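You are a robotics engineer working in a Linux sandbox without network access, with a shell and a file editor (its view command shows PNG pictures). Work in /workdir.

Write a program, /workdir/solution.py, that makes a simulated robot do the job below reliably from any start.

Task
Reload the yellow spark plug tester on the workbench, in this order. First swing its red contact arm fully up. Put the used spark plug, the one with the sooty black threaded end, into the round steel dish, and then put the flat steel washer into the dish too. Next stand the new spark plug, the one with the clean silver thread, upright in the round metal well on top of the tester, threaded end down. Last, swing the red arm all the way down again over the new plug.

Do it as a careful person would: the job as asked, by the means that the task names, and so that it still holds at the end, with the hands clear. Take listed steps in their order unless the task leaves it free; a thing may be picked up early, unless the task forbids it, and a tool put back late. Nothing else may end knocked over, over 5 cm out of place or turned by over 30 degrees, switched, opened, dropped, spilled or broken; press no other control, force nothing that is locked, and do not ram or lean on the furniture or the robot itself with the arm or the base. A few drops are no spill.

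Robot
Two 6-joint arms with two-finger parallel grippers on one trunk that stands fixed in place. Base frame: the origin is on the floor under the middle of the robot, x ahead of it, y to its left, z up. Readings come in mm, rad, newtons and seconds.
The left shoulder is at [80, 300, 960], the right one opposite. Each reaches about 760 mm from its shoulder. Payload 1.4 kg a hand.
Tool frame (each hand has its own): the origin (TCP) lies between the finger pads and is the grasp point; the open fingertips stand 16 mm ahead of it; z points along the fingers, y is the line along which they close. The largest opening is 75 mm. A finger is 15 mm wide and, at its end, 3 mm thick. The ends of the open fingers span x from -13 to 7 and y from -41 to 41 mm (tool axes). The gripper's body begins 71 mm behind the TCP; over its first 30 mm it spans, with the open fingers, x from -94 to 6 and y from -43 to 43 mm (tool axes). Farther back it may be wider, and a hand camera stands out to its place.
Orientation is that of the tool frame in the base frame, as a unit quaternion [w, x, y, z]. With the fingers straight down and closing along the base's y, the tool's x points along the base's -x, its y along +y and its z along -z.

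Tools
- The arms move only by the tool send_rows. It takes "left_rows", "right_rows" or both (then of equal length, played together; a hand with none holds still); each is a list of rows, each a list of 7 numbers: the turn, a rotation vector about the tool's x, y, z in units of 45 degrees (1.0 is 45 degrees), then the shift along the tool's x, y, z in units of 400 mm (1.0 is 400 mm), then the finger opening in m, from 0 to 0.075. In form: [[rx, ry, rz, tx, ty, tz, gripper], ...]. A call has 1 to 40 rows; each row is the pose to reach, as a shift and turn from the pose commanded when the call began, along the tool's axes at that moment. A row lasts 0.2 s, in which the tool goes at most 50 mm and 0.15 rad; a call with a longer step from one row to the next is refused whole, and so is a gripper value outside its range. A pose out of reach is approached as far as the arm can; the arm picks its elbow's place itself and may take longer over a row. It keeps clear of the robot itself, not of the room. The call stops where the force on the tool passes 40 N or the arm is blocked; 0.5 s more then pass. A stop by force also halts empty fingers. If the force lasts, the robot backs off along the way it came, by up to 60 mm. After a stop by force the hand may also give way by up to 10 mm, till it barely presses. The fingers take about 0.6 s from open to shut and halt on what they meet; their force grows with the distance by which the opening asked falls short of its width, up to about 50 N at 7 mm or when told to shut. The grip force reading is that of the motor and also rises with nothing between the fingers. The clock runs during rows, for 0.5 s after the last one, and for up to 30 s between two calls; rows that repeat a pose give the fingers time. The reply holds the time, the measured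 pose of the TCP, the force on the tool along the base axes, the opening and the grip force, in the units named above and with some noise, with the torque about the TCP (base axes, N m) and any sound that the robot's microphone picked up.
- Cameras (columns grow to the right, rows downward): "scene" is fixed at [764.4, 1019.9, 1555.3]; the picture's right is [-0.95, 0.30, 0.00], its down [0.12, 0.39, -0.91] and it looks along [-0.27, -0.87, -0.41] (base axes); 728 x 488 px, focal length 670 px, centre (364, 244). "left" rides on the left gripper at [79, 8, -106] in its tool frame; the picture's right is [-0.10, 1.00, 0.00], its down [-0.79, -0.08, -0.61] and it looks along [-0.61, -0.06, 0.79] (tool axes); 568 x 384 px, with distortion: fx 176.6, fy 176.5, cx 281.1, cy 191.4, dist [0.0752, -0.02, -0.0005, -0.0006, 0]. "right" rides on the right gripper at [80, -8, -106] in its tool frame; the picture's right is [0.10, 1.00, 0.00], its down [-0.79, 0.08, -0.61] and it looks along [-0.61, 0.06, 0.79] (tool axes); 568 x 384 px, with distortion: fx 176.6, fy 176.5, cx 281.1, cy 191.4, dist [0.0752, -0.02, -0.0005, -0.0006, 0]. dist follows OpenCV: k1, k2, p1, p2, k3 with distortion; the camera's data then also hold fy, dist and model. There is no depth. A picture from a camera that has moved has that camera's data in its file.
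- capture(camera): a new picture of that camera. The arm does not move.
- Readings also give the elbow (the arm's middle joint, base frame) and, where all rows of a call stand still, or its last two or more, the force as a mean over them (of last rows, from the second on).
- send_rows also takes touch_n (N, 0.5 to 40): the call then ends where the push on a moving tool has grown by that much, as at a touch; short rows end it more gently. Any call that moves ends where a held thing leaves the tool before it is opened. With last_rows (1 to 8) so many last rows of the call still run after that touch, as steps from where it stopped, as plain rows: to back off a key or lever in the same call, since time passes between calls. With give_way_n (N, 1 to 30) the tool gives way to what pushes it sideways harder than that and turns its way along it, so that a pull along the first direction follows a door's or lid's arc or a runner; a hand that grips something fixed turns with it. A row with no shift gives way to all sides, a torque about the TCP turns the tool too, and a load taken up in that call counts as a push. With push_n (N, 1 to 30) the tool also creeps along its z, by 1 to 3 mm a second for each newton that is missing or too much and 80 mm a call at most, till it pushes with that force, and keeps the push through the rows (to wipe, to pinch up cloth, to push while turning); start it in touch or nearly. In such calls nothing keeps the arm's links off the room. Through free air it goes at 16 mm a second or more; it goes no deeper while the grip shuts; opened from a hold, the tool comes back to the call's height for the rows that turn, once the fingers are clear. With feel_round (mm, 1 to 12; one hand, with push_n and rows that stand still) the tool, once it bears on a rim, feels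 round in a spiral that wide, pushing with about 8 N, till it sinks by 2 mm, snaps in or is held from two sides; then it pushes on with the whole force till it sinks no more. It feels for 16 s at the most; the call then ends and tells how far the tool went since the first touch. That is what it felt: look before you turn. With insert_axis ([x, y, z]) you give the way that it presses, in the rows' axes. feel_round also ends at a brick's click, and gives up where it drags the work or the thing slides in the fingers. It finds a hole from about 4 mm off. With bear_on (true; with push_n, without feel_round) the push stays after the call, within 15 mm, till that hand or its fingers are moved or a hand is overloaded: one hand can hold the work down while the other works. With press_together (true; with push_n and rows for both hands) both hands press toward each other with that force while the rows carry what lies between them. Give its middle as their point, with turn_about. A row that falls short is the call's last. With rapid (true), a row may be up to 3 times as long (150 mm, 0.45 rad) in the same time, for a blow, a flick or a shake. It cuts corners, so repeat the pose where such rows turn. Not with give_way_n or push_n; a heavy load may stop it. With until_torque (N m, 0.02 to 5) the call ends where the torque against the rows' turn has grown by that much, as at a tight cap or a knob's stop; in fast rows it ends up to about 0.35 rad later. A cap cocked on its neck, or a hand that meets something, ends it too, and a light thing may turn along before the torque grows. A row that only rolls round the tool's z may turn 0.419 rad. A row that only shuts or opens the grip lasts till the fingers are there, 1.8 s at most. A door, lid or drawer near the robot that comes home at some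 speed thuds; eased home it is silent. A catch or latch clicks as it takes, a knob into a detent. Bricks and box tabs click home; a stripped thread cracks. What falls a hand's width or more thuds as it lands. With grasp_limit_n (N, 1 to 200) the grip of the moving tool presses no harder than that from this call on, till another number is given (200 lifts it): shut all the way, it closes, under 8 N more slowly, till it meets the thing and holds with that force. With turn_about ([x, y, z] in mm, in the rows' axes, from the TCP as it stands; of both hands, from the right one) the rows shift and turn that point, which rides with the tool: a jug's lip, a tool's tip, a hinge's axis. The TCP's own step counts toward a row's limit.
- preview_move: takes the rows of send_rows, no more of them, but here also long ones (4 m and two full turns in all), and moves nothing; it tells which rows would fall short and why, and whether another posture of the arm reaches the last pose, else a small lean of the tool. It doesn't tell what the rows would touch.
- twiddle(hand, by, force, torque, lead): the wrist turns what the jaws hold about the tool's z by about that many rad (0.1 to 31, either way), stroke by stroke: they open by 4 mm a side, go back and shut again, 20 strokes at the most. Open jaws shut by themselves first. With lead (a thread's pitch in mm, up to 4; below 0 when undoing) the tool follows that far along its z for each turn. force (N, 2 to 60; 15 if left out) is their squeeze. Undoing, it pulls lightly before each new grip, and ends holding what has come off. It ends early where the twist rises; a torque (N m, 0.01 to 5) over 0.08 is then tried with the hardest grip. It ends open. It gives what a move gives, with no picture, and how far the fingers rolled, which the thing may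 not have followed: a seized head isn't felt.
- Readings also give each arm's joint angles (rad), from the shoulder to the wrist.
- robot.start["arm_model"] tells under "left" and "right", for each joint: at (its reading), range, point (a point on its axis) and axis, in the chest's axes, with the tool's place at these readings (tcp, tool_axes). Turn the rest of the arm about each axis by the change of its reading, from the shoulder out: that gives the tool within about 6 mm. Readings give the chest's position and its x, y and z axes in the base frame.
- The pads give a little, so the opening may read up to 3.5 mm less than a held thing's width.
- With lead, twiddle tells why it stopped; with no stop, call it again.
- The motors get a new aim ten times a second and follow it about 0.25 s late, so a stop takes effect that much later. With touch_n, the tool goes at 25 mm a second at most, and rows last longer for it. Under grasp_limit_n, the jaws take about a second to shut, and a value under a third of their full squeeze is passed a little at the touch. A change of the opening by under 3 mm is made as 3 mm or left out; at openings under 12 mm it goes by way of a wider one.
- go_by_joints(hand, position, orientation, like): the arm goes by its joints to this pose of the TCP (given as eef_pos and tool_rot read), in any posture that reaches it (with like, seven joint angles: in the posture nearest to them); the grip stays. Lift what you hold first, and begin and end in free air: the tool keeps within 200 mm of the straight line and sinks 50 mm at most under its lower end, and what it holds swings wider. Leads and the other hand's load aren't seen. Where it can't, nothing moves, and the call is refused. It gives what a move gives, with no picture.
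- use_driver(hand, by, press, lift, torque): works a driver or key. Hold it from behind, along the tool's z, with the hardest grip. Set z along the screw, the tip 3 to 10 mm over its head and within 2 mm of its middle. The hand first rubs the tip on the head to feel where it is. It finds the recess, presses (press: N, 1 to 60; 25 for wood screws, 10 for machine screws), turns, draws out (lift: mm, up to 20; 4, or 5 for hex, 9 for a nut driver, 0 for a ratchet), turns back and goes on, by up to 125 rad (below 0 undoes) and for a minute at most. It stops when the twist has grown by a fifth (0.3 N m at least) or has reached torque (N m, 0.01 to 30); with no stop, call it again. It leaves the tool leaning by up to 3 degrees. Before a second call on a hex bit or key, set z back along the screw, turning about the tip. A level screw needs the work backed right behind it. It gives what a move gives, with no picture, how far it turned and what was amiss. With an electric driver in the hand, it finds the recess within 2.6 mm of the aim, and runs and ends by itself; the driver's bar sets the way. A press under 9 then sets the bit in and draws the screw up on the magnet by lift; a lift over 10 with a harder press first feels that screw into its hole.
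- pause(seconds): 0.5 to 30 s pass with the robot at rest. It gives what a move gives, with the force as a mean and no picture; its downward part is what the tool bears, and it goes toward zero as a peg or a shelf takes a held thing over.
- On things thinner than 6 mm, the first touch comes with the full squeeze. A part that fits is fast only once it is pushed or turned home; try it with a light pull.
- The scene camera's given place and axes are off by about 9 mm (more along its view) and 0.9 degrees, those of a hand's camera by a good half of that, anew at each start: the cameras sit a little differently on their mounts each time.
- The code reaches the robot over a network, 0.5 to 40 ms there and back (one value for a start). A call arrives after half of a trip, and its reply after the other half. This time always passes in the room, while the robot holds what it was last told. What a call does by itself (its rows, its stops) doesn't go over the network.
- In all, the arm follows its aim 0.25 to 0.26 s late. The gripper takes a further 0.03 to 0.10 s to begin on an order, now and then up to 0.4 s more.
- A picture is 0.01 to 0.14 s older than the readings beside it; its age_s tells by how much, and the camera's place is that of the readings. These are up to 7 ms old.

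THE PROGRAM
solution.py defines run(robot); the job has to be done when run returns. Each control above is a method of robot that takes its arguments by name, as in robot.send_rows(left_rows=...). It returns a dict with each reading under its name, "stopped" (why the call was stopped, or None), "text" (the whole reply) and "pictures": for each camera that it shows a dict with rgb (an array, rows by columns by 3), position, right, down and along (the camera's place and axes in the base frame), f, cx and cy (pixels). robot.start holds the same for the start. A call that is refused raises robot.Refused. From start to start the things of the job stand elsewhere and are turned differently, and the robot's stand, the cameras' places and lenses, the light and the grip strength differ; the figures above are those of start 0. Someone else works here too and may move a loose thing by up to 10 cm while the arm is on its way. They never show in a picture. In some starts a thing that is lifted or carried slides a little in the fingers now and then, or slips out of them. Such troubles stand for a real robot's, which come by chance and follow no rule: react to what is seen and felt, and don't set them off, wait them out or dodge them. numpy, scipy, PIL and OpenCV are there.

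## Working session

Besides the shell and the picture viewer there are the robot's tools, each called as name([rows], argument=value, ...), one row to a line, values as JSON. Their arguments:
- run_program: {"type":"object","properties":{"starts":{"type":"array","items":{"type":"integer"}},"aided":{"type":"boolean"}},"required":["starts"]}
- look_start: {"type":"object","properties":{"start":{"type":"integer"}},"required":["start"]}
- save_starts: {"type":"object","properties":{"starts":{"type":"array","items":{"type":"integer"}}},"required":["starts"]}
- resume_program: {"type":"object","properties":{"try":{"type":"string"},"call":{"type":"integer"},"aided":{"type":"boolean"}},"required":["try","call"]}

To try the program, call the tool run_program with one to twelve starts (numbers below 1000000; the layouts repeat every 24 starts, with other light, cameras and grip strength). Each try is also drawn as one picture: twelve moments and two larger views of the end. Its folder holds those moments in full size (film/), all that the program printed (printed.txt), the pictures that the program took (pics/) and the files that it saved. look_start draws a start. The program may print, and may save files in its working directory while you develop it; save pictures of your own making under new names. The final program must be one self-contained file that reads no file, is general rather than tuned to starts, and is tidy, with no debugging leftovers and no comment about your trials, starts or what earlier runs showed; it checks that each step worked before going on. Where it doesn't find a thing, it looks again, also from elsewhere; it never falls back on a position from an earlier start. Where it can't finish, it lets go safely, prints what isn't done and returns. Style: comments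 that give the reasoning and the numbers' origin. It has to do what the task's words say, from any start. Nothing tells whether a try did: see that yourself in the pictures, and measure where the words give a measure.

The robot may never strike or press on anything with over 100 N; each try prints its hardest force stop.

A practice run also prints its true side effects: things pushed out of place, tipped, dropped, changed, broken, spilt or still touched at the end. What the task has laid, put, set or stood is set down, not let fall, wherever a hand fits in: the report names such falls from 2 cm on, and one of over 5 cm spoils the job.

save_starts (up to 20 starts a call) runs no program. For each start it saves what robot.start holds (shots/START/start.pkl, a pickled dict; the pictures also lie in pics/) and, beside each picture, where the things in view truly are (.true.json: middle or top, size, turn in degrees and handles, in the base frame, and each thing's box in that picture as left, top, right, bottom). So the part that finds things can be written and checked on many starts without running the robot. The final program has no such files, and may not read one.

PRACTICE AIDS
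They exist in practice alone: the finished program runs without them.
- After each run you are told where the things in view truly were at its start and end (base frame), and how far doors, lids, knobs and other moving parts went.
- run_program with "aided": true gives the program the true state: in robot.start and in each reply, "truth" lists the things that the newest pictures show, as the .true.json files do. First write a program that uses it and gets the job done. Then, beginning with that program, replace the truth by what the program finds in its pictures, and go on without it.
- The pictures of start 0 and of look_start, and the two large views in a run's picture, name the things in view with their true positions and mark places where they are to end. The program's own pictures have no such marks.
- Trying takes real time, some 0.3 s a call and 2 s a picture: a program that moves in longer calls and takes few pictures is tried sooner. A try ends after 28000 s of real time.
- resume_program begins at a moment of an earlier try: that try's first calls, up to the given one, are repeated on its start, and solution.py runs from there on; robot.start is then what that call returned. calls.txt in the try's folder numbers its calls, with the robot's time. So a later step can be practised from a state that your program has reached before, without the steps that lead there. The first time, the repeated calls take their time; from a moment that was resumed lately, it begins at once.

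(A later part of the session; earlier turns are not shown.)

run_program(starts=[2016,2017,2018,2019,2020,2021,2022,2023,2024,2025,2026,2027])

```text
start 2016: the program ran to its end; ended at 340 s after 151 calls; force stops 0; side effects: none; picture: runs/035_start2016/film.png
truly, at the start (base frame, mm): tester contact arm middle [571.0, -15.0, 1035.0], turned to -4.0 degrees (shut 0.0, open 110.0); sooty spark plug middle [571.0, 40.0, 970.0], turned -180.0 degrees; parts dish middle [534.0, -321.0, 921.0], turned -129.0 degrees; washer middle [467.0, -13.0, 901.0], turned -138.0 degrees; new spark plug middle [596.0, 200.0, 910.0], turned 90.0 degrees; tester well top [571.0, -15.0, 959.0], turned 150.0 degrees; cleaner start key middle [634.0, 395.0, 944.0], slid to -0.0 (shut 0.0, open 2.0); test key middle [598.0, 50.0, 960.0], slid to -0.0 (shut 0.0, open 2.0); spark plug tester middle [580.0, 20.0, 968.0], turned -120.0 degrees; ultrasonic cleaner middle [723.0, 450.0, 975.0], turned -90.0 degrees; cleaner lid middle [719.0, 450.0, 1054.0], turned to -0.0 degrees (shut 0.0, open 105.0); sanding block middle [540.0, 670.0, 915.0], turned -100.0 degrees; right workbench drawer middle [647.0, -29.0, 778.0], slid to 0.0 (shut 0.0, open 415.0)
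truly, at the end (base frame, mm): tester contact arm middle [571.0, -15.0, 1036.0], turned to -1.9 degrees (shut 0.0, open 110.0); sooty spark plug middle [517.0, -347.0, 924.0], turned 96.0 degrees; parts dish middle [534.0, -321.0, 921.0], turned -129.0 degrees; washer middle [500.0, -312.0, 915.0], turned -172.0 degrees; new spark plug middle [572.0, -15.0, 994.0], turned 99.0 degrees; tester well top [571.0, -15.0, 959.0], turned 150.0 degrees; cleaner start key middle [634.0, 395.0, 944.0], slid to -0.0 (shut 0.0, open 2.0); bench grinder switch middle [685.0, -360.0, 928.0], turned to -7.0 degrees (shut -7.0, open 7.0); test key middle [597.0, 50.0, 960.0], slid to -0.0 (shut 0.0, open 2.0); cleaner lid middle [719.0, 450.0, 1054.0], turned to -0.0 degrees (shut 0.0, open 105.0); spark plug tester middle [580.0, 20.0, 968.0], turned -120.0 degrees; ultrasonic cleaner middle [723.0, 450.0, 975.0], turned -90.0 degrees; bench grinder wheels middle [760.0, -360.0, 1025.0], turned to 0.0 degrees (shut 0.0, open 180.0)
truly, parts that move: tester contact arm turns from 0 (shut) to 110 (open) degrees: -4 at the start, -4 to 110 on the way, -1.9 at the end; cleaner start key slides from 0 (shut) to 2 (open) mm: -0 at the start, -0 to -0 on the way, -0 at the end; test key slides from 0 (shut) to 2 (open) mm: -0 at the start, -0 to -0 on the way, -0 at the end; cleaner lid turns from 0 (shut) to 105 (open) degrees: -0 at the start, -0 to -0 on the way, -0 at the end; right workbench drawer slides from 0 (shut) to 415 (open) mm: 0 at the start, 0 to 0 on the way, 0 at the end; bench grinder switch turns from -7 (shut) to 7 (open) degrees: -7 at the start, -7 to -7 on the way, -7 at the end; bench grinder wheels turns from 0 (shut) to 180 (open) degrees: 0 at the start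, 0 to 0 on the way, 0 at the end
The tester is reloaded.

start 2017: the program ran to its end; ended at 345 s after 156 calls; force stops 0; side effects: none; picture: runs/035_start2017/film.png
truly, at the start (base frame, mm): tester contact arm middle [571.0, 35.0, 1035.0], turned to -4.0 degrees (shut 0.0, open 110.0); sooty spark plug middle [571.0, 90.0, 970.0], turned -180.0 degrees; parts dish middle [565.0, -166.0, 921.0], turned -77.0 degrees; washer middle [464.0, 20.0, 901.0], turned -124.0 degrees; new spark plug middle [596.0, 250.0, 910.0], turned 90.0 degrees; tester well top [571.0, 35.0, 959.0], turned 150.0 degrees; cleaner start key middle [634.0, 445.0, 944.0], slid to -0.0 (shut 0.0, open 2.0); bench grinder switch middle [685.0, -310.0, 928.0], turned to -7.0 degrees (shut -7.0, open 7.0); test key middle [598.0, 100.0, 960.0], slid to -0.0 (shut 0.0, open 2.0); spark plug tester middle [580.0, 70.0, 968.0], turned -120.0 degrees; right workbench drawer middle [647.0, 21.0, 778.0], slid to 0.0 (shut 0.0, open 415.0); bench grinder wheels middle [760.0, -310.0, 1025.0], turned to 0.0 degrees (shut 0.0, open 180.0); ultrasonic cleaner middle [723.0, 500.0, 975.0], turned -90.0 degrees; cleaner lid middle [719.0, 500.0, 1054.0], turned to -0.0 degrees (shut 0.0, open 105.0); oil measuring cup middle [800.0, 130.0, 943.0], turned 180.0 degrees
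truly, at the end (base frame, mm): tester contact arm middle [571.0, 35.0, 1036.0], turned to -2.1 degrees (shut 0.0, open 110.0); sooty spark plug middle [549.0, -187.0, 924.0], turned 85.0 degrees; parts dish middle [565.0, -166.0, 921.0], turned -77.0 degrees; new spark plug middle [572.0, 35.0, 994.0], turned 89.0 degrees; tester well top [572.0, 35.0, 959.0], turned 150.0 degrees; cleaner start key middle [634.0, 445.0, 944.0], slid to -0.0 (shut 0.0, open 2.0); test key middle [598.0, 100.0, 960.0], slid to -0.0 (shut 0.0, open 2.0); spark plug tester middle [580.0, 70.0, 968.0], turned -120.0 degrees; bench grinder switch middle [685.0, -310.0, 928.0], turned to -7.0 degrees (shut -7.0, open 7.0); cleaner lid middle [719.0, 500.0, 1054.0], turned to -0.0 degrees (shut 0.0, open 105.0); ultrasonic cleaner middle [723.0, 500.0, 975.0], turned -90.0 degrees
truly, parts that move: tester contact arm turns from 0 (shut) to 110 (open) degrees: -4 at the start, -4 to 110 on the way, -2.1 at the end; cleaner start key slides from 0 (shut) to 2 (open) mm: -0 at the start, -0 to -0 on the way, -0 at the end; bench grinder switch turns from -7 (shut) to 7 (open) degrees: -7 at the start, -7 to -7 on the way, -7 at the end; test key slides from 0 (shut) to 2 (open) mm: -0 at the start, -0 to -0 on the way, -0 at the end; right workbench drawer slides from 0 (shut) to 415 (open) mm: 0 at the start, 0 to 0 on the way, 0 at the end; bench grinder wheels turns from 0 (shut) to 180 (open) degrees: 0 at the start, 0 to 0 on the way, 0 at the end; cleaner lid turns from 0 (shut) to 105 (open) degrees: -0 at the start, -0 to -0 on the way, -0 at the end
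The tester is reloaded.

start 2018: the program ran to its end; ended at 397 s after 186 calls; force stops 0; side effects: none; picture: runs/035_start2018/film.png
truly, at the start (base frame, mm): tester contact arm middle [571.0, -65.0, 1035.0], turned to -4.0 degrees (shut 0.0, open 110.0); sooty spark plug middle [571.0, -10.0, 970.0], turned -180.0 degrees; parts dish middle [633.0, -286.0, 921.0], turned -70.0 degrees; washer middle [463.0, -187.0, 901.0], turned 94.0 degrees; new spark plug middle [596.0, 150.0, 910.0], turned 90.0 degrees; tester well top [571.0, -65.0, 959.0], turned 150.0 degrees; bench grinder switch middle [685.0, -410.0, 928.0], turned to -7.0 degrees (shut -7.0, open 7.0); spark plug tester middle [580.0, -30.0, 968.0], turned -120.0 degrees; ultrasonic cleaner middle [723.0, 400.0, 975.0], turned -90.0 degrees; sanding block middle [540.0, 620.0, 915.0], turned -100.0 degrees; right workbench drawer middle [647.0, -79.0, 778.0], slid to 0.0 (shut 0.0, open 415.0); test key middle [598.0, 0.0, 960.0], slid to -0.0 (shut 0.0, open 2.0); cleaner lid middle [719.0, 400.0, 1054.0], turned to -0.0 degrees (shut 0.0, open 105.0); bench grinder wheels middle [760.0, -410.0, 1025.0], turned to 0.0 degrees (shut 0.0, open 180.0)
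truly, at the end (base frame, mm): tester contact arm middle [571.0, -65.0, 1036.0], turned to -2.1 degrees (shut 0.0, open 110.0); sooty spark plug middle [624.0, -305.0, 924.0], turned 82.0 degrees; parts dish middle [633.0, -286.0, 921.0], turned -69.0 degrees; new spark plug middle [572.0, -65.0, 993.0], turned -154.0 degrees; tester well top [571.0, -65.0, 959.0], turned 150.0 degrees; cleaner start key middle [634.0, 345.0, 944.0], slid to -0.0 (shut 0.0, open 2.0); bench grinder switch middle [685.0, -410.0, 928.0], turned to -7.0 degrees (shut -7.0, open 7.0); spark plug tester middle [580.0, -30.0, 968.0], turned -120.0 degrees; cleaner lid middle [719.0, 400.0, 1054.0], turned to -0.0 degrees (shut 0.0, open 105.0); bench grinder wheels middle [760.0, -410.0, 1025.0], turned to 0.0 degrees (shut 0.0, open 180.0); ultrasonic cleaner middle [723.0, 400.0, 975.0], turned -90.0 degrees; test key middle [597.0, 0.0, 960.0], slid to -0.0 (shut 0.0, open 2.0)
truly, parts that move: tester contact arm turns from 0 (shut) to 110 (open) degrees: -4 at the start, -4 to 110 on the way, -2.1 at the end; bench grinder switch turns from -7 (shut) to 7 (open) degrees: -7 at the start, -7 to -7 on the way, -7 at the end; right workbench drawer slides from 0 (shut) to 415 (open) mm: 0 at the start, 0 to 0 on the way, 0 at the end; test key slides from 0 (shut) to 2 (open) mm: -0 at the start, -0 to -0 on the way, -0 at the end; cleaner lid turns from 0 (shut) to 105 (open) degrees: -0 at the start, -0 to -0 on the way, -0 at the end; bench grinder wheels turns from 0 (shut) to 180 (open) degrees: 0 at the start, 0 to 0 on the way, 0 at the end; cleaner start key slides from 0 (shut) to 2 (open) mm: -0 at the start, -0 to -0 on the way, -0 at the end
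Trying to put the washer into the dish: the washer slipped out of the fingers.
Trying to stand the new plug in the well: the new plug slipped out of the fingers.
The tester is reloaded.

start 2019: the program ran to its end; ended at 345 s after 154 calls; force stops 0; side effects: none; picture: runs/035_start2019/film.png
truly, at the start (base frame, mm): tester contact arm middle [571.0, -15.0, 1035.0], turned to -4.0 degrees (shut 0.0, open 110.0); sooty spark plug middle [571.0, 40.0, 970.0], turned -180.0 degrees; parts dish middle [630.0, -223.0, 921.0], turned 17.0 degrees; washer middle [479.0, -187.0, 901.0], turned -176.0 degrees; new spark plug middle [596.0, 200.0, 910.0], turned 90.0 degrees; tester well top [571.0, -15.0, 959.0], turned 150.0 degrees; cleaner start key middle [634.0, 395.0, 944.0], slid to -0.0 (shut 0.0, open 2.0); bench grinder switch middle [685.0, -360.0, 928.0], turned to -7.0 degrees (shut -7.0, open 7.0); test key middle [598.0, 50.0, 960.0], slid to -0.0 (shut 0.0, open 2.0); spark plug tester middle [580.0, 20.0, 968.0], turned -120.0 degrees; ultrasonic cleaner middle [723.0, 450.0, 975.0], turned -90.0 degrees; right workbench drawer middle [647.0, -29.0, 778.0], slid to 0.0 (shut 0.0, open 415.0); bench grinder wheels middle [760.0, -360.0, 1025.0], turned to 0.0 degrees (shut 0.0, open 180.0); cleaner lid middle [719.0, 450.0, 1054.0], turned to -0.0 degrees (shut 0.0, open 105.0); sanding block middle [540.0, 670.0, 915.0], turned -100.0 degrees
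truly, at the end (base frame, mm): tester contact arm middle [572.0, -15.0, 1036.0], turned to -2.0 degrees (shut 0.0, open 110.0); sooty spark plug middle [612.0, -247.0, 924.0], turned 108.0 degrees; parts dish middle [630.0, -223.0, 921.0], turned 17.0 degrees; new spark plug middle [572.0, -15.0, 994.0], turned 97.0 degrees; tester well top [572.0, -16.0, 959.0], turned 150.0 degrees; cleaner start key middle [634.0, 395.0, 944.0], slid to -0.0 (shut 0.0, open 2.0); bench grinder switch middle [685.0, -360.0, 928.0], turned to -7.0 degrees (shut -7.0, open 7.0); test key middle [598.0, 50.0, 960.0], slid to -0.0 (shut 0.0, open 2.0); cleaner lid middle [719.0, 450.0, 1054.0], turned to -0.0 degrees (shut 0.0, open 105.0); spark plug tester middle [580.0, 20.0, 968.0], turned -120.0 degrees; ultrasonic cleaner middle [723.0, 450.0, 975.0], turned -90.0 degrees
truly, parts that move: tester contact arm turns from 0 (shut) to 110 (open) degrees: -4 at the start, -4 to 110 on the way, -2 at the end; cleaner start key slides from 0 (shut) to 2 (open) mm: -0 at the start, -0 to -0 on the way, -0 at the end; bench grinder switch turns from -7 (shut) to 7 (open) degrees: -7 at the start, -7 to -7 on the way, -7 at the end; test key slides from 0 (shut) to 2 (open) mm: -0 at the start, -0 to -0 on the way, -0 at the end; right workbench drawer slides from 0 (shut) to 415 (open) mm: 0 at the start, 0 to 0 on the way, 0 at the end; bench grinder wheels turns from 0 (shut) to 180 (open) degrees: 0 at the start, 0 to 0 on the way, 0 at the end; cleaner lid turns from 0 (shut) to 105 (open) degrees: -0 at the start, -0 to -0 on the way, -0 at the end
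The tester is reloaded.

start 2020: the program ran to its end; ended at 374 s after 176 calls; force stops 0; side effects: none; picture: runs/035_start2020/film.png
truly, at the start (base frame, mm): tester contact arm middle [621.0, -15.0, 1035.0], turned to -4.0 degrees (shut 0.0, open 110.0); sooty spark plug middle [621.0, 40.0, 970.0], turned -180.0 degrees; parts dish middle [590.0, -297.0, 921.0], turned 163.0 degrees; washer middle [524.0, -187.0, 901.0], turned -95.0 degrees; new spark plug middle [646.0, 200.0, 910.0], turned 90.0 degrees; tester well top [621.0, -15.0, 959.0], turned 150.0 degrees; cleaner start key middle [684.0, 395.0, 944.0], slid to -0.0 (shut 0.0, open 2.0); bench grinder switch middle [735.0, -360.0, 928.0], turned to -7.0 degrees (shut -7.0, open 7.0); test key middle [648.0, 50.0, 960.0], slid to -0.0 (shut 0.0, open 2.0); spark plug tester middle [630.0, 20.0, 968.0], turned -120.0 degrees; ultrasonic cleaner middle [773.0, 450.0, 975.0], turned -90.0 degrees; sanding block middle [590.0, 670.0, 915.0], turned -100.0 degrees; right workbench drawer middle [697.0, -29.0, 778.0], slid to 0.0 (shut 0.0, open 415.0); cleaner lid middle [769.0, 450.0, 1054.0], turned to -0.0 degrees (shut 0.0, open 105.0); bench grinder wheels middle [810.0, -360.0, 1025.0], turned to 0.0 degrees (shut 0.0, open 180.0)
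truly, at the end (base frame, mm): tester contact arm middle [622.0, -16.0, 1036.0], turned to -2.1 degrees (shut 0.0, open 110.0); sooty spark plug middle [568.0, -318.0, 924.0], turned 93.0 degrees; parts dish middle [590.0, -297.0, 921.0], turned 163.0 degrees; new spark plug middle [623.0, -16.0, 994.0], turned 73.0 degrees; tester well top [622.0, -16.0, 959.0], turned 150.0 degrees; cleaner start key middle [684.0, 395.0, 944.0], slid to -0.0 (shut 0.0, open 2.0); test key middle [649.0, 50.0, 960.0], slid to -0.0 (shut 0.0, open 2.0)
truly, parts that move: tester contact arm turns from 0 (shut) to 110 (open) degrees: -4 at the start, -4 to 110 on the way, -2.1 at the end; cleaner start key slides from 0 (shut) to 2 (open) mm: -0 at the start, -0 to -0 on the way, -0 at the end; bench grinder switch turns from -7 (shut) to 7 (open) degrees: -7 at the start, -7 to -7 on the way, -7 at the end; test key slides from 0 (shut) to 2 (open) mm: -0 at the start, -0 to -0 on the way, -0 at the end; right workbench drawer slides from 0 (shut) to 415 (open) mm: 0 at the start, 0 to 0 on the way, 0 at the end; cleaner lid turns from 0 (shut) to 105 (open) degrees: -0 at the start, -0 to -0 on the way, -0 at the end; bench grinder wheels turns from 0 (shut) to 180 (open) degrees: 0 at the start, 0 to 0 on the way, 0 at the end
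Trying to put the washer into the dish: the washer slipped out of the fingers.
The tester is reloaded.

start 2021: the program ran to its end; ended at 346 s after 156 calls; force stops 0; side effects: none; picture: runs/035_start2021/film.png
truly, at the start (base frame, mm): tester contact arm middle [571.0, -15.0, 1035.0], turned to -4.0 degrees (shut 0.0, open 110.0); sooty spark plug middle [571.0, 40.0, 970.0], turned -180.0 degrees; parts dish middle [569.0, -286.0, 921.0], turned -76.0 degrees; washer middle [477.0, -101.0, 901.0], turned -83.0 degrees; new spark plug middle [596.0, 200.0, 910.0], turned 90.0 degrees; tester well top [571.0, -15.0, 959.0], turned 150.0 degrees; cleaner start key middle [634.0, 395.0, 944.0], slid to -0.0 (shut 0.0, open 2.0); test key middle [598.0, 50.0, 960.0], slid to -0.0 (shut 0.0, open 2.0); spark plug tester middle [580.0, 20.0, 968.0], turned -120.0 degrees; ultrasonic cleaner middle [723.0, 450.0, 975.0], turned -90.0 degrees; right workbench drawer middle [647.0, -29.0, 778.0], slid to 0.0 (shut 0.0, open 415.0); bench grinder wheels middle [760.0, -360.0, 1025.0], turned to 0.0 degrees (shut 0.0, open 180.0); cleaner lid middle [719.0, 450.0, 1054.0], turned to -0.0 degrees (shut 0.0, open 105.0); sanding block middle [540.0, 670.0, 915.0], turned -100.0 degrees
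truly, at the end (base frame, mm): tester contact arm middle [571.0, -15.0, 1036.0], turned to -1.9 degrees (shut 0.0, open 110.0); sooty spark plug middle [552.0, -314.0, 924.0], turned 96.0 degrees; parts dish middle [569.0, -286.0, 921.0], turned -76.0 degrees; washer middle [535.0, -278.0, 915.0], turned -104.0 degrees; new spark plug middle [572.0, -15.0, 994.0], turned 97.0 degrees; tester well top [571.0, -15.0, 959.0], turned 150.0 degrees; cleaner start key middle [634.0, 395.0, 944.0], slid to -0.0 (shut 0.0, open 2.0); bench grinder switch middle [685.0, -360.0, 928.0], turned to -7.0 degrees (shut -7.0, open 7.0); test key middle [598.0, 50.0, 960.0], slid to -0.0 (shut 0.0, open 2.0); cleaner lid middle [719.0, 450.0, 1054.0], turned to -0.0 degrees (shut 0.0, open 105.0); spark plug tester middle [580.0, 20.0, 968.0], turned -120.0 degrees; ultrasonic cleaner middle [723.0, 450.0, 975.0], turned -90.0 degrees; bench grinder wheels middle [760.0, -360.0, 1025.0], turned to 0.0 degrees (shut 0.0, open 180.0)
truly, parts that move: tester contact arm turns from 0 (shut) to 110 (open) degrees: -4 at the start, -4 to 110 on the way, -1.9 at the end; cleaner start key slides from 0 (shut) to 2 (open) mm: -0 at the start, -0 to -0 on the way, -0 at the end; test key slides from 0 (shut) to 2 (open) mm: -0 at the start, -0 to -0 on the way, -0 at the end; right workbench drawer slides from 0 (shut) to 415 (open) mm: 0 at the start, 0 to 0 on the way, 0 at the end; bench grinder wheels turns from 0 (shut) to 180 (open) degrees: 0 at the start, 0 to 0 on the way, 0 at the end; cleaner lid turns from 0 (shut) to 105 (open) degrees: -0 at the start, -0 to -0 on the way, -0 at the end; bench grinder switch turns from -7 (shut) to 7 (open) degrees: -7 at the start, -7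 to -7 on the way, -7 at the end
The tester is reloaded.

start 2022: the program ran to its end; ended at 393 s after 178 calls; force stops 0; side effects: none; picture: runs/035_start2022/film.png
truly, at the start (base frame, mm): tester contact arm middle [571.0, 85.0, 1035.0], turned to -4.0 degrees (shut 0.0, open 110.0); sooty spark plug middle [571.0, 140.0, 970.0], turned -180.0 degrees; parts dish middle [561.0, -226.0, 921.0], turned 90.0 degrees; washer middle [473.0, 1.0, 901.0], turned 7.0 degrees; new spark plug middle [596.0, 300.0, 910.0], turned 90.0 degrees; tester well top [571.0, 85.0, 959.0], turned 150.0 degrees; test key middle [598.0, 150.0, 960.0], slid to -0.0 (shut 0.0, open 2.0); spark plug tester middle [580.0, 120.0, 968.0], turned -120.0 degrees; cleaner start key middle [634.0, 495.0, 944.0], slid to -0.0 (shut 0.0, open 2.0); right workbench drawer middle [647.0, 71.0, 778.0], slid to 0.0 (shut 0.0, open 415.0); bench grinder switch middle [685.0, -260.0, 928.0], turned to -7.0 degrees (shut -7.0, open 7.0); ultrasonic cleaner middle [723.0, 550.0, 975.0], turned -90.0 degrees; oil measuring cup middle [800.0, 180.0, 943.0], turned 180.0 degrees; cleaner lid middle [719.0, 550.0, 1054.0], turned to -0.0 degrees (shut 0.0, open 105.0)
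truly, at the end (base frame, mm): tester contact arm middle [573.0, 84.0, 1036.0], turned to -1.9 degrees (shut 0.0, open 110.0); sooty spark plug middle [549.0, -249.0, 924.0], turned 98.0 degrees; parts dish middle [561.0, -226.0, 921.0], turned 90.0 degrees; washer middle [527.0, -216.0, 915.0], turned -73.0 degrees; new spark plug middle [573.0, 84.0, 994.0], turned 106.0 degrees; tester well top [573.0, 84.0, 959.0], turned 150.0 degrees; test key middle [598.0, 150.0, 960.0], slid to -0.0 (shut 0.0, open 2.0); spark plug tester middle [581.0, 119.0, 968.0], turned -120.0 degrees; cleaner start key middle [634.0, 495.0, 944.0], slid to -0.0 (shut 0.0, open 2.0); bench grinder switch middle [685.0, -260.0, 928.0], turned to -7.0 degrees (shut -7.0, open 7.0); bench grinder wheels middle [760.0, -260.0, 1025.0], turned to 0.0 degrees (shut 0.0, open 180.0)
truly, parts that move: tester contact arm turns from 0 (shut) to 110 (open) degrees: -4 at the start, -4 to 110 on the way, -1.9 at the end; test key slides from 0 (shut) to 2 (open) mm: -0 at the start, -0 to -0 on the way, -0 at the end; cleaner start key slides from 0 (shut) to 2 (open) mm: -0 at the start, -0 to -0 on the way, -0 at the end; right workbench drawer slides from 0 (shut) to 415 (open) mm: 0 at the start, 0 to 0 on the way, 0 at the end; bench grinder switch turns from -7 (shut) to 7 (open) degrees: -7 at the start, -7 to -7 on the way, -7 at the end; cleaner lid turns from 0 (shut) to 105 (open) degrees: -0 at the start, -0 to -0 on the way, -0 at the end; bench grinder wheels turns from 0 (shut) to 180 (open) degrees: 0 at the start, 0 to 0 on the way, 0 at the end
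Trying to put the washer into the dish: the right arm stopped in row 3 (right hand): the held thing left the tool; the commanded pose is now the measured one.
Trying to put the washer into the dish: the washer slipped out of the fingers.
The tester is reloaded.

start 2023: the program ran to its end; ended at 365 s after 161 calls; force stops 0; side effects: none; picture: runs/035_start2023/film.png
truly, at the start (base frame, mm): tester contact arm middle [621.0, -15.0, 1035.0], turned to -4.0 degrees (shut 0.0, open 110.0); sooty spark plug middle [621.0, 40.0, 970.0], turned -180.0 degrees; parts dish middle [568.0, -284.0, 921.0], turned -107.0 degrees; washer middle [526.0, -108.0, 901.0], turned -147.0 degrees; new spark plug middle [646.0, 200.0, 910.0], turned 90.0 degrees; tester well top [621.0, -15.0, 959.0], turned 150.0 degrees; cleaner start key middle [684.0, 395.0, 944.0], slid to -0.0 (shut 0.0, open 2.0); test key middle [648.0, 50.0, 960.0], slid to -0.0 (shut 0.0, open 2.0); spark plug tester middle [630.0, 20.0, 968.0], turned -120.0 degrees; ultrasonic cleaner middle [773.0, 450.0, 975.0], turned -90.0 degrees; sanding block middle [590.0, 670.0, 915.0], turned -100.0 degrees; right workbench drawer middle [697.0, -29.0, 778.0], slid to 0.0 (shut 0.0, open 415.0); cleaner lid middle [769.0, 450.0, 1054.0], turned to -0.0 degrees (shut 0.0, open 105.0); bench grinder wheels middle [810.0, -360.0, 1025.0], turned to 0.0 degrees (shut 0.0, open 180.0)
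truly, at the end (base frame, mm): tester contact arm middle [621.0, -16.0, 1036.0], turned to -1.9 degrees (shut 0.0, open 110.0); sooty spark plug middle [552.0, -311.0, 924.0], turned 91.0 degrees; parts dish middle [568.0, -284.0, 921.0], turned -107.0 degrees; new spark plug middle [620.0, -16.0, 994.0], turned 99.0 degrees; tester well top [621.0, -16.0, 959.0], turned 150.0 degrees; cleaner start key middle [684.0, 395.0, 944.0], slid to -0.0 (shut 0.0, open 2.0)
truly, parts that move: tester contact arm turns from 0 (shut) to 110 (open) degrees: -4 at the start, -4 to 110 on the way, -1.9 at the end; cleaner start key slides from 0 (shut) to 2 (open) mm: -0 at the start, -0 to -0 on the way, -0 at the end; test key slides from 0 (shut) to 2 (open) mm: -0 at the start, -0 to -0 on the way, -0 at the end; right workbench drawer slides from 0 (shut) to 415 (open) mm: 0 at the start, 0 to 0 on the way, 0 at the end; cleaner lid turns from 0 (shut) to 105 (open) degrees: -0 at the start, -0 to -0 on the way, -0 at the end; bench grinder wheels turns from 0 (shut) to 180 (open) degrees: 0 at the start, 0 to 0 on the way, 0 at the end; bench grinder switch turns from -7 (shut) to 7 (open) degrees: -7 at the start, -7 to -7 on the way, -7 at the end
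Trying to stand the new plug in the well: the new plug isn't where it was.
The tester is reloaded.

start 2024: the program ran to its end; ended at 345 s after 155 calls; force stops 0; side effects: none; picture: runs/035_start2024/film.png
truly, at the start (base frame, mm): tester contact arm middle [571.0, -15.0, 1035.0], turned to -4.0 degrees (shut 0.0, open 110.0); sooty spark plug middle [571.0, 40.0, 970.0], turned -180.0 degrees; parts dish middle [509.0, -249.0, 921.0], turned 95.0 degrees; washer middle [590.0, -120.0, 901.0], turned -152.0 degrees; new spark plug middle [596.0, 200.0, 910.0], turned 90.0 degrees; tester well top [571.0, -15.0, 959.0], turned 150.0 degrees; cleaner start key middle [634.0, 395.0, 944.0], slid to -0.0 (shut 0.0, open 2.0); test key middle [598.0, 50.0, 960.0], slid to -0.0 (shut 0.0, open 2.0); spark plug tester middle [580.0, 20.0, 968.0], turned -120.0 degrees; ultrasonic cleaner middle [723.0, 450.0, 975.0], turned -90.0 degrees; bench grinder switch middle [685.0, -360.0, 928.0], turned to -7.0 degrees (shut -7.0, open 7.0); sanding block middle [540.0, 670.0, 915.0], turned -100.0 degrees; right workbench drawer middle [647.0, -29.0, 778.0], slid to 0.0 (shut 0.0, open 415.0)
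truly, at the end (base frame, mm): tester contact arm middle [572.0, -16.0, 1036.0], turned to -2.1 degrees (shut 0.0, open 110.0); sooty spark plug middle [492.0, -277.0, 924.0], turned 95.0 degrees; parts dish middle [509.0, -249.0, 921.0], turned 96.0 degrees; washer middle [475.0, -238.0, 915.0], turned 171.0 degrees; new spark plug middle [572.0, -16.0, 994.0], turned 104.0 degrees; tester well top [572.0, -16.0, 959.0], turned 150.0 degrees; cleaner start key middle [634.0, 395.0, 944.0], slid to -0.0 (shut 0.0, open 2.0); test key middle [598.0, 50.0, 960.0], slid to -0.0 (shut 0.0, open 2.0); bench grinder switch middle [685.0, -360.0, 928.0], turned to -7.0 degrees (shut -7.0, open 7.0); cleaner lid middle [719.0, 450.0, 1054.0], turned to -0.0 degrees (shut 0.0, open 105.0); spark plug tester middle [580.0, 20.0, 968.0], turned -120.0 degrees; ultrasonic cleaner middle [723.0, 450.0, 975.0], turned -90.0 degrees
truly, parts that move: tester contact arm turns from 0 (shut) to 110 (open) degrees: -4 at the start, -4 to 110 on the way, -2.1 at the end; cleaner start key slides from 0 (shut) to 2 (open) mm: -0 at the start, -0 to -0 on the way, -0 at the end; test key slides from 0 (shut) to 2 (open) mm: -0 at the start, -0 to -0 on the way, -0 at the end; bench grinder switch turns from -7 (shut) to 7 (open) degrees: -7 at the start, -7 to -7 on the way, -7 at the end; right workbench drawer slides from 0 (shut) to 415 (open) mm: 0 at the start, 0 to 0 on the way, 0 at the end; cleaner lid turns from 0 (shut) to 105 (open) degrees: -0 at the start, -0 to -0 on the way, -0 at the end; bench grinder wheels turns from 0 (shut) to 180 (open) degrees: 0 at the start, 0 to 0 on the way, 0 at the end
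The tester is reloaded.

start 2025: the program ran to its end; ended at 357 s after 155 calls; force stops 0; side effects: none; picture: runs/035_start2025/film.png
truly, at the start (base frame, mm): tester contact arm middle [571.0, -65.0, 1035.0], turned to -4.0 degrees (shut 0.0, open 110.0); sooty spark plug middle [571.0, -10.0, 970.0], turned -180.0 degrees; parts dish middle [529.0, -288.0, 921.0], turned 74.0 degrees; washer middle [468.0, -63.0, 901.0], turned 136.0 degrees; new spark plug middle [596.0, 150.0, 910.0], turned 90.0 degrees; tester well top [571.0, -65.0, 959.0], turned 150.0 degrees; ultrasonic cleaner middle [723.0, 400.0, 975.0], turned -90.0 degrees; sanding block middle [540.0, 620.0, 915.0], turned -100.0 degrees; test key middle [598.0, 0.0, 960.0], slid to -0.0 (shut 0.0, open 2.0); cleaner lid middle [719.0, 400.0, 1054.0], turned to -0.0 degrees (shut 0.0, open 105.0); spark plug tester middle [580.0, -30.0, 968.0], turned -120.0 degrees; bench grinder switch middle [685.0, -410.0, 928.0], turned to -7.0 degrees (shut -7.0, open 7.0); right workbench drawer middle [647.0, -79.0, 778.0], slid to 0.0 (shut 0.0, open 415.0)
truly, at the end (base frame, mm): tester contact arm middle [572.0, -66.0, 1036.0], turned to -2.1 degrees (shut 0.0, open 110.0); sooty spark plug middle [513.0, -310.0, 924.0], turned 88.0 degrees; parts dish middle [529.0, -288.0, 921.0], turned 74.0 degrees; washer middle [505.0, -265.0, 915.0], turned 136.0 degrees; new spark plug middle [573.0, -67.0, 994.0], turned 85.0 degrees; tester well top [572.0, -66.0, 959.0], turned 151.0 degrees; cleaner start key middle [634.0, 345.0, 944.0], slid to -0.0 (shut 0.0, open 2.0); sanding block middle [540.0, 620.0, 915.0], turned -100.0 degrees; bench grinder switch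 middle [685.0, -410.0, 928.0], turned to -7.0 degrees (shut -7.0, open 7.0); spark plug tester middle [581.0, -31.0, 968.0], turned -119.0 degrees; cleaner lid middle [719.0, 400.0, 1054.0], turned to -0.0 degrees (shut 0.0, open 105.0); ultrasonic cleaner middle [723.0, 400.0, 975.0], turned -90.0 degrees; test key middle [598.0, 0.0, 960.0], slid to -0.0 (shut 0.0, open 2.0)
truly, parts that move: tester contact arm turns from 0 (shut) to 110 (open) degrees: -4 at the start, -4 to 110 on the way, -2.1 at the end; test key slides from 0 (shut) to 2 (open) mm: -0 at the start, -0 to -0 on the way, -0 at the end; cleaner lid turns from 0 (shut) to 105 (open) degrees: -0 at the start, -0 to -0 on the way, -0 at the end; bench grinder switch turns from -7 (shut) to 7 (open) degrees: -7 at the start, -7 to -7 on the way, -7 at the end; right workbench drawer slides from 0 (shut) to 415 (open) mm: 0 at the start, 0 to 0 on the way, 0 at the end; cleaner start key slides from 0 (shut) to 2 (open) mm: -0 at the start, -0 to -0 on the way, -0 at the end; bench grinder wheels turns from 0 (shut) to 180 (open) degrees: 0 at the start, 0 to 0 on the way, 0 at the end
The tester is reloaded.

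start 2026: the program ran to its end; ended at 340 s after 153 calls; force stops 0; side effects: none; picture: runs/035_start2026/film.png
truly, at the start (base frame, mm): tester contact arm middle [571.0, -15.0, 1035.0], turned to -4.0 degrees (shut 0.0, open 110.0); sooty spark plug middle [571.0, 40.0, 970.0], turned -180.0 degrees; parts dish middle [593.0, -262.0, 921.0], turned 93.0 degrees; washer middle [468.0, -170.0, 901.0], turned 120.0 degrees; new spark plug middle [596.0, 200.0, 910.0], turned 90.0 degrees; tester well top [571.0, -15.0, 959.0], turned 150.0 degrees; cleaner start key middle [634.0, 395.0, 944.0], slid to -0.0 (shut 0.0, open 2.0); test key middle [598.0, 50.0, 960.0], slid to -0.0 (shut 0.0, open 2.0); spark plug tester middle [580.0, 20.0, 968.0], turned -120.0 degrees; ultrasonic cleaner middle [723.0, 450.0, 975.0], turned -90.0 degrees; right workbench drawer middle [647.0, -29.0, 778.0], slid to 0.0 (shut 0.0, open 415.0); cleaner lid middle [719.0, 450.0, 1054.0], turned to -0.0 degrees (shut 0.0, open 105.0); bench grinder wheels middle [760.0, -360.0, 1025.0], turned to 0.0 degrees (shut 0.0, open 180.0); sanding block middle [540.0, 670.0, 915.0], turned -100.0 degrees
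truly, at the end (base frame, mm): tester contact arm middle [572.0, -15.0, 1036.0], turned to -2.1 degrees (shut 0.0, open 110.0); sooty spark plug middle [576.0, -287.0, 924.0], turned 101.0 degrees; parts dish middle [593.0, -262.0, 921.0], turned 93.0 degrees; washer middle [554.0, -253.0, 915.0], turned 97.0 degrees; new spark plug middle [572.0, -15.0, 994.0], turned 81.0 degrees; tester well top [572.0, -15.0, 959.0], turned 150.0 degrees; cleaner start key middle [634.0, 395.0, 944.0], slid to -0.0 (shut 0.0, open 2.0); bench grinder switch middle [685.0, -360.0, 928.0], turned to -7.0 degrees (shut -7.0, open 7.0); test key middle [598.0, 50.0, 960.0], slid to -0.0 (shut 0.0, open 2.0); cleaner lid middle [719.0, 450.0, 1054.0], turned to -0.0 degrees (shut 0.0, open 105.0); spark plug tester middle [581.0, 20.0, 968.0], turned -120.0 degrees
truly, parts that move: tester contact arm turns from 0 (shut) to 110 (open) degrees: -4 at the start, -4 to 110 on the way, -2.1 at the end; cleaner start key slides from 0 (shut) to 2 (open) mm: -0 at the start, -0 to -0 on the way, -0 at the end; test key slides from 0 (shut) to 2 (open) mm: -0 at the start, -0 to -0 on the way, -0 at the end; right workbench drawer slides from 0 (shut) to 415 (open) mm: 0 at the start, 0 to 0 on the way, 0 at the end; cleaner lid turns from 0 (shut) to 105 (open) degrees: -0 at the start, -0 to -0 on the way, -0 at the end; bench grinder wheels turns from 0 (shut) to 180 (open) degrees: 0 at the start, 0 to 0 on the way, 0 at the end; bench grinder switch turns from -7 (shut) to 7 (open) degrees: -7 at the start, -7 to -7 on the way, -7 at the end
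The tester is reloaded.

start 2027: the program ran to its end; ended at 373 s after 163 calls; force stops 0; side effects: none; picture: runs/035_start2027/film.png
truly, at the start (base frame, mm): tester contact arm middle [571.0, -65.0, 1035.0], turned to -4.0 degrees (shut 0.0, open 110.0); sooty spark plug middle [571.0, -10.0, 970.0], turned -180.0 degrees; parts dish middle [549.0, -278.0, 921.0], turned 1.0 degrees; washer middle [531.0, -151.0, 901.0], turned -118.0 degrees; new spark plug middle [596.0, 150.0, 910.0], turned 90.0 degrees; tester well top [571.0, -65.0, 959.0], turned 150.0 degrees; cleaner start key middle [634.0, 345.0, 944.0], slid to -0.0 (shut 0.0, open 2.0); ultrasonic cleaner middle [723.0, 400.0, 975.0], turned -90.0 degrees; sanding block middle [540.0, 620.0, 915.0], turned -100.0 degrees; test key middle [598.0, 0.0, 960.0], slid to -0.0 (shut 0.0, open 2.0); cleaner lid middle [719.0, 400.0, 1054.0], turned to -0.0 degrees (shut 0.0, open 105.0); spark plug tester middle [580.0, -30.0, 968.0], turned -120.0 degrees; bench grinder switch middle [685.0, -410.0, 928.0], turned to -7.0 degrees (shut -7.0, open 7.0); right workbench drawer middle [647.0, -79.0, 778.0], slid to 0.0 (shut 0.0, open 415.0)
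truly, at the end (base frame, mm): tester contact arm middle [570.0, -65.0, 1036.0], turned to -2.1 degrees (shut 0.0, open 110.0); sooty spark plug middle [540.0, -301.0, 924.0], turned 79.0 degrees; parts dish middle [549.0, -278.0, 921.0], turned 1.0 degrees; washer middle [524.0, -255.0, 915.0], turned -140.0 degrees; new spark plug middle [571.0, -65.0, 994.0], turned 103.0 degrees; tester well top [570.0, -65.0, 959.0], turned 150.0 degrees; cleaner start key middle [634.0, 345.0, 944.0], slid to -0.0 (shut 0.0, open 2.0); bench grinder switch middle [685.0, -410.0, 928.0], turned to -7.0 degrees (shut -7.0, open 7.0); sanding block middle [540.0, 620.0, 915.0], turned -100.0 degrees; spark plug tester middle [579.0, -30.0, 968.0], turned -120.0 degrees; cleaner lid middle [719.0, 400.0, 1054.0], turned to -0.0 degrees (shut 0.0, open 105.0); bench grinder wheels middle [760.0, -410.0, 1025.0], turned to 0.0 degrees (shut 0.0, open 180.0); test key middle [597.0, 1.0, 960.0], slid to -0.0 (shut 0.0, open 2.0); ultrasonic cleaner middle [723.0, 400.0, 975.0], turned -90.0 degrees
truly, parts that move: tester contact arm turns from 0 (shut) to 110 (open) degrees: -4 at the start, -4 to 110 on the way, -2.1 at the end; cleaner start key slides from 0 (shut) to 2 (open) mm: -0 at the start, -0 to -0 on the way, -0 at the end; test key slides from 0 (shut) to 2 (open) mm: -0 at the start, -0 to -0 on the way, -0 at the end; cleaner lid turns from 0 (shut) to 105 (open) degrees: -0 at the start, -0 to -0 on the way, -0 at the end; bench grinder switch turns from -7 (shut) to 7 (open) degrees: -7 at the start, -7 to -7 on the way, -7 at the end; right workbench drawer slides from 0 (shut) to 415 (open) mm: 0 at the start, 0 to 0 on the way, 0 at the end; bench grinder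 wheels turns from 0 (shut) to 180 (open) degrees: 0 at the start, 0 to 0 on the way, 0 at the end
Trying to stand the new plug in the well: the new plug isn't where it was.
Trying to stand the new plug in the well: the new plug isn't where it was.
The tester is reloaded.
```

```bash
cd /workdir && md5sum solution.py final_b.py.bak && wc -l solution.py && ls runs | tail -15 && ls runs/035_start2017 runs/035_start2017/pics | head -120
```

```text
faf893f148fc19124f0c470442c11f76  solution.py
faf893f148fc19124f0c470442c11f76  final_b.py.bak
2059 solution.py
034_start211
034_start212
034_start213
035_start2016
035_start2017
035_start2018
035_start2019
035_start2020
035_start2021
035_start2022
035_start2023
035_start2024
035_start2025
035_start2026
035_start2027
runs/035_start2017:
calls.txt
film
film.png
pics
printed.txt
solution.py

runs/035_start2017/pics:
000_left.json
000_left.png
000_right.json
000_right.png
000_scene.json
000_scene.png
005_left.json
005_left.png
007_left.json
007_left.png
010_left.json
010_left.png
012_left.json
012_left.png
016_right.json
016_right.png
019_right.json
019_right.png
021_right.json
021_right.png
024_right.json
024_right.png
028_left.json
028_left.png
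041_right.json
041_right.png
044_right.json
044_right.png
051_right.json
051_right.png
059_right.json
059_right.png
073_right.json
073_right.png
076_right.json
076_right.png
084_right.json
084_right.png
091_right.json
091_right.png
101_right.json
101_right.png
105_left.json
105_left.png
113_left.json
113_left.png
128_left.json
128_left.png
130_left.json
130_left.png
137_left.json
137_left.png
144_right.json
144_right.png
145_left.json
145_left.png
146_right.json
146_right.png
148_left.json
148_left.png
149_right.json
149_right.png
162_right.json
162_right.png
164_right.json
164_right.png
168_left.json
168_left.png
185_right.json
185_right.png
```

```bash
cd /workdir && for s in 2017 2018 2019 2020 2023; do echo == $s; cat runs/035_start$s/printed.txt; done
```

```text
== 2017
The tester is reloaded.
== 2018
Trying to put the washer into the dish: the washer slipped out of the fingers.
Trying to stand the new plug in the well: the new plug slipped out of the fingers.
The tester is reloaded.
== 2019
The tester is reloaded.
== 2020
Trying to put the washer into the dish: the washer slipped out of the fingers.
The tester is reloaded.
== 2023
Trying to stand the new plug in the well: the new plug isn't where it was.
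The tester is reloaded.
```

```bash
cd /workdir && for s in 2017 2018 2019 2020 2023; do echo == $s; ls runs/035_start$s/pics/*.png | xargs -n1 basename | tr '\n' ' '; echo; done; ls runs/035_start2017/film; sed -n 70,112p runs/035_start2017/calls.txt | cut -c1-160
```

```text
== 2017
000_left.png 000_right.png 000_scene.png 005_left.png 007_left.png 010_left.png 012_left.png 016_right.png 019_right.png 021_right.png 024_right.png 028_left.png 041_right.png 044_right.png 051_right.png 059_right.png 073_right.png 076_right.png 084_right.png 091_right.png 101_right.png 105_left.png 113_left.png 128_left.png 130_left.png 137_left.png 144_right.png 145_left.png 146_right.png 148_left.png 149_right.png 162_right.png 164_right.png 168_left.png 185_right.png 
== 2018
000_left.png 000_right.png 000_scene.png 005_left.png 007_left.png 010_left.png 012_left.png 016_right.png 019_right.png 021_right.png 024_right.png 028_left.png 041_right.png 044_right.png 051_right.png 059_right.png 072_right.png 075_right.png 081_right.png 090_right.png 092_right.png 100_right.png 107_right.png 118_right.png 122_left.png 128_left.png 136_left.png 139_left.png 145_left.png 160_left.png 162_left.png 169_left.png 176_right.png 177_left.png 178_right.png 180_left.png 181_right.png 194_right.png 196_right.png 198_right.png 202_left.png 218_right.png 
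== 2019
000_left.png 000_right.png 000_scene.png 005_left.png 007_left.png 010_left.png 012_left.png 016_right.png 019_right.png 021_right.png 024_right.png 028_left.png 041_right.png 044_right.png 051_right.png 059_right.png 072_right.png 075_right.png 082_right.png 089_right.png 099_right.png 103_left.png 110_left.png 125_left.png 127_left.png 134_left.png 141_right.png 142_left.png 143_right.png 145_left.png 146_right.png 160_right.png 163_right.png 166_left.png 183_right.png 
== 2020
000_left.png 000_right.png 000_scene.png 005_left.png 007_left.png 010_left.png 012_left.png 016_right.png 019_right.png 021_right.png 024_right.png 028_left.png 042_right.png 045_right.png 052_right.png 060_right.png 073_right.png 076_right.png 085_right.png 093_right.png 096_right.png 105_right.png 112_right.png 124_right.png 128_left.png 134_left.png 150_left.png 153_left.png 159_left.png 166_right.png 167_left.png 168_right.png 171_left.png 172_right.png 186_right.png 188_right.png 191_left.png 208_right.png 
== 2023
000_left.png 000_right.png 000_scene.png 005_left.png 007_left.png 010_left.png 012_left.png 016_right.png 019_right.png 021_right.png 024_right.png 028_left.png 041_right.png 044_right.png 052_right.png 060_right.png 072_right.png 074_right.png 081_right.png 088_right.png 099_right.png 103_left.png 105_left.png 108_left.png 110_left.png 113_left.png 119_left.png 134_left.png 137_left.png 143_left.png 150_right.png 151_left.png 152_right.png 155_left.png 156_right.png 169_right.png 171_right.png 174_left.png 191_right.png 
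00_0s.png
01_22s.png
02_60s.png
03_76s.png
04_103s.png
05_125s.png
06_150s.png
07_182s.png
08_219s.png
09_247s.png
10_301s.png
11_345s.png
70 157.6 s send_rows
71 160.7 s send_rows
72 162.6 s send_rows
73 162.6 s capture
74 164.2 s send_rows
75 165.6 s send_rows
76 167.3 s send_rows
77 168.4 s send_rows
78 169.5 s send_rows
79 172.0 s send_rows
80 175.0 s send_rows
81 176.1 s send_rows
82 176.1 s capture
83 182.2 s send_rows
84 186.0 s send_rows
85 186.0 s capture
86 188.1 s send_rows
87 189.5 s send_rows
88 191.2 s send_rows
89 192.3 s send_rows
90 193.4 s send_rows
91 194.5 s send_rows
92 194.5 s capture
93 197.3 s send_rows
94 198.6 s send_rows
95 200.9 s send_rows
96 205.9 s send_rows
97 207.4 s send_rows
98 208.9 s send_rows
99 210.8 s send_rows
100 211.9 s send_rows
101 213.1 s send_rows
102 215.8 s send_rows
103 218.7 s send_rows
104 219.8 s send_rows
105 219.8 s capture
106 225.5 s send_rows
107 225.5 s capture
108 227.7 s send_rows
109 229.0 s send_rows
110 230.7 s send_rows
111 231.8 s send_rows
112 232.9 s send_rows
```

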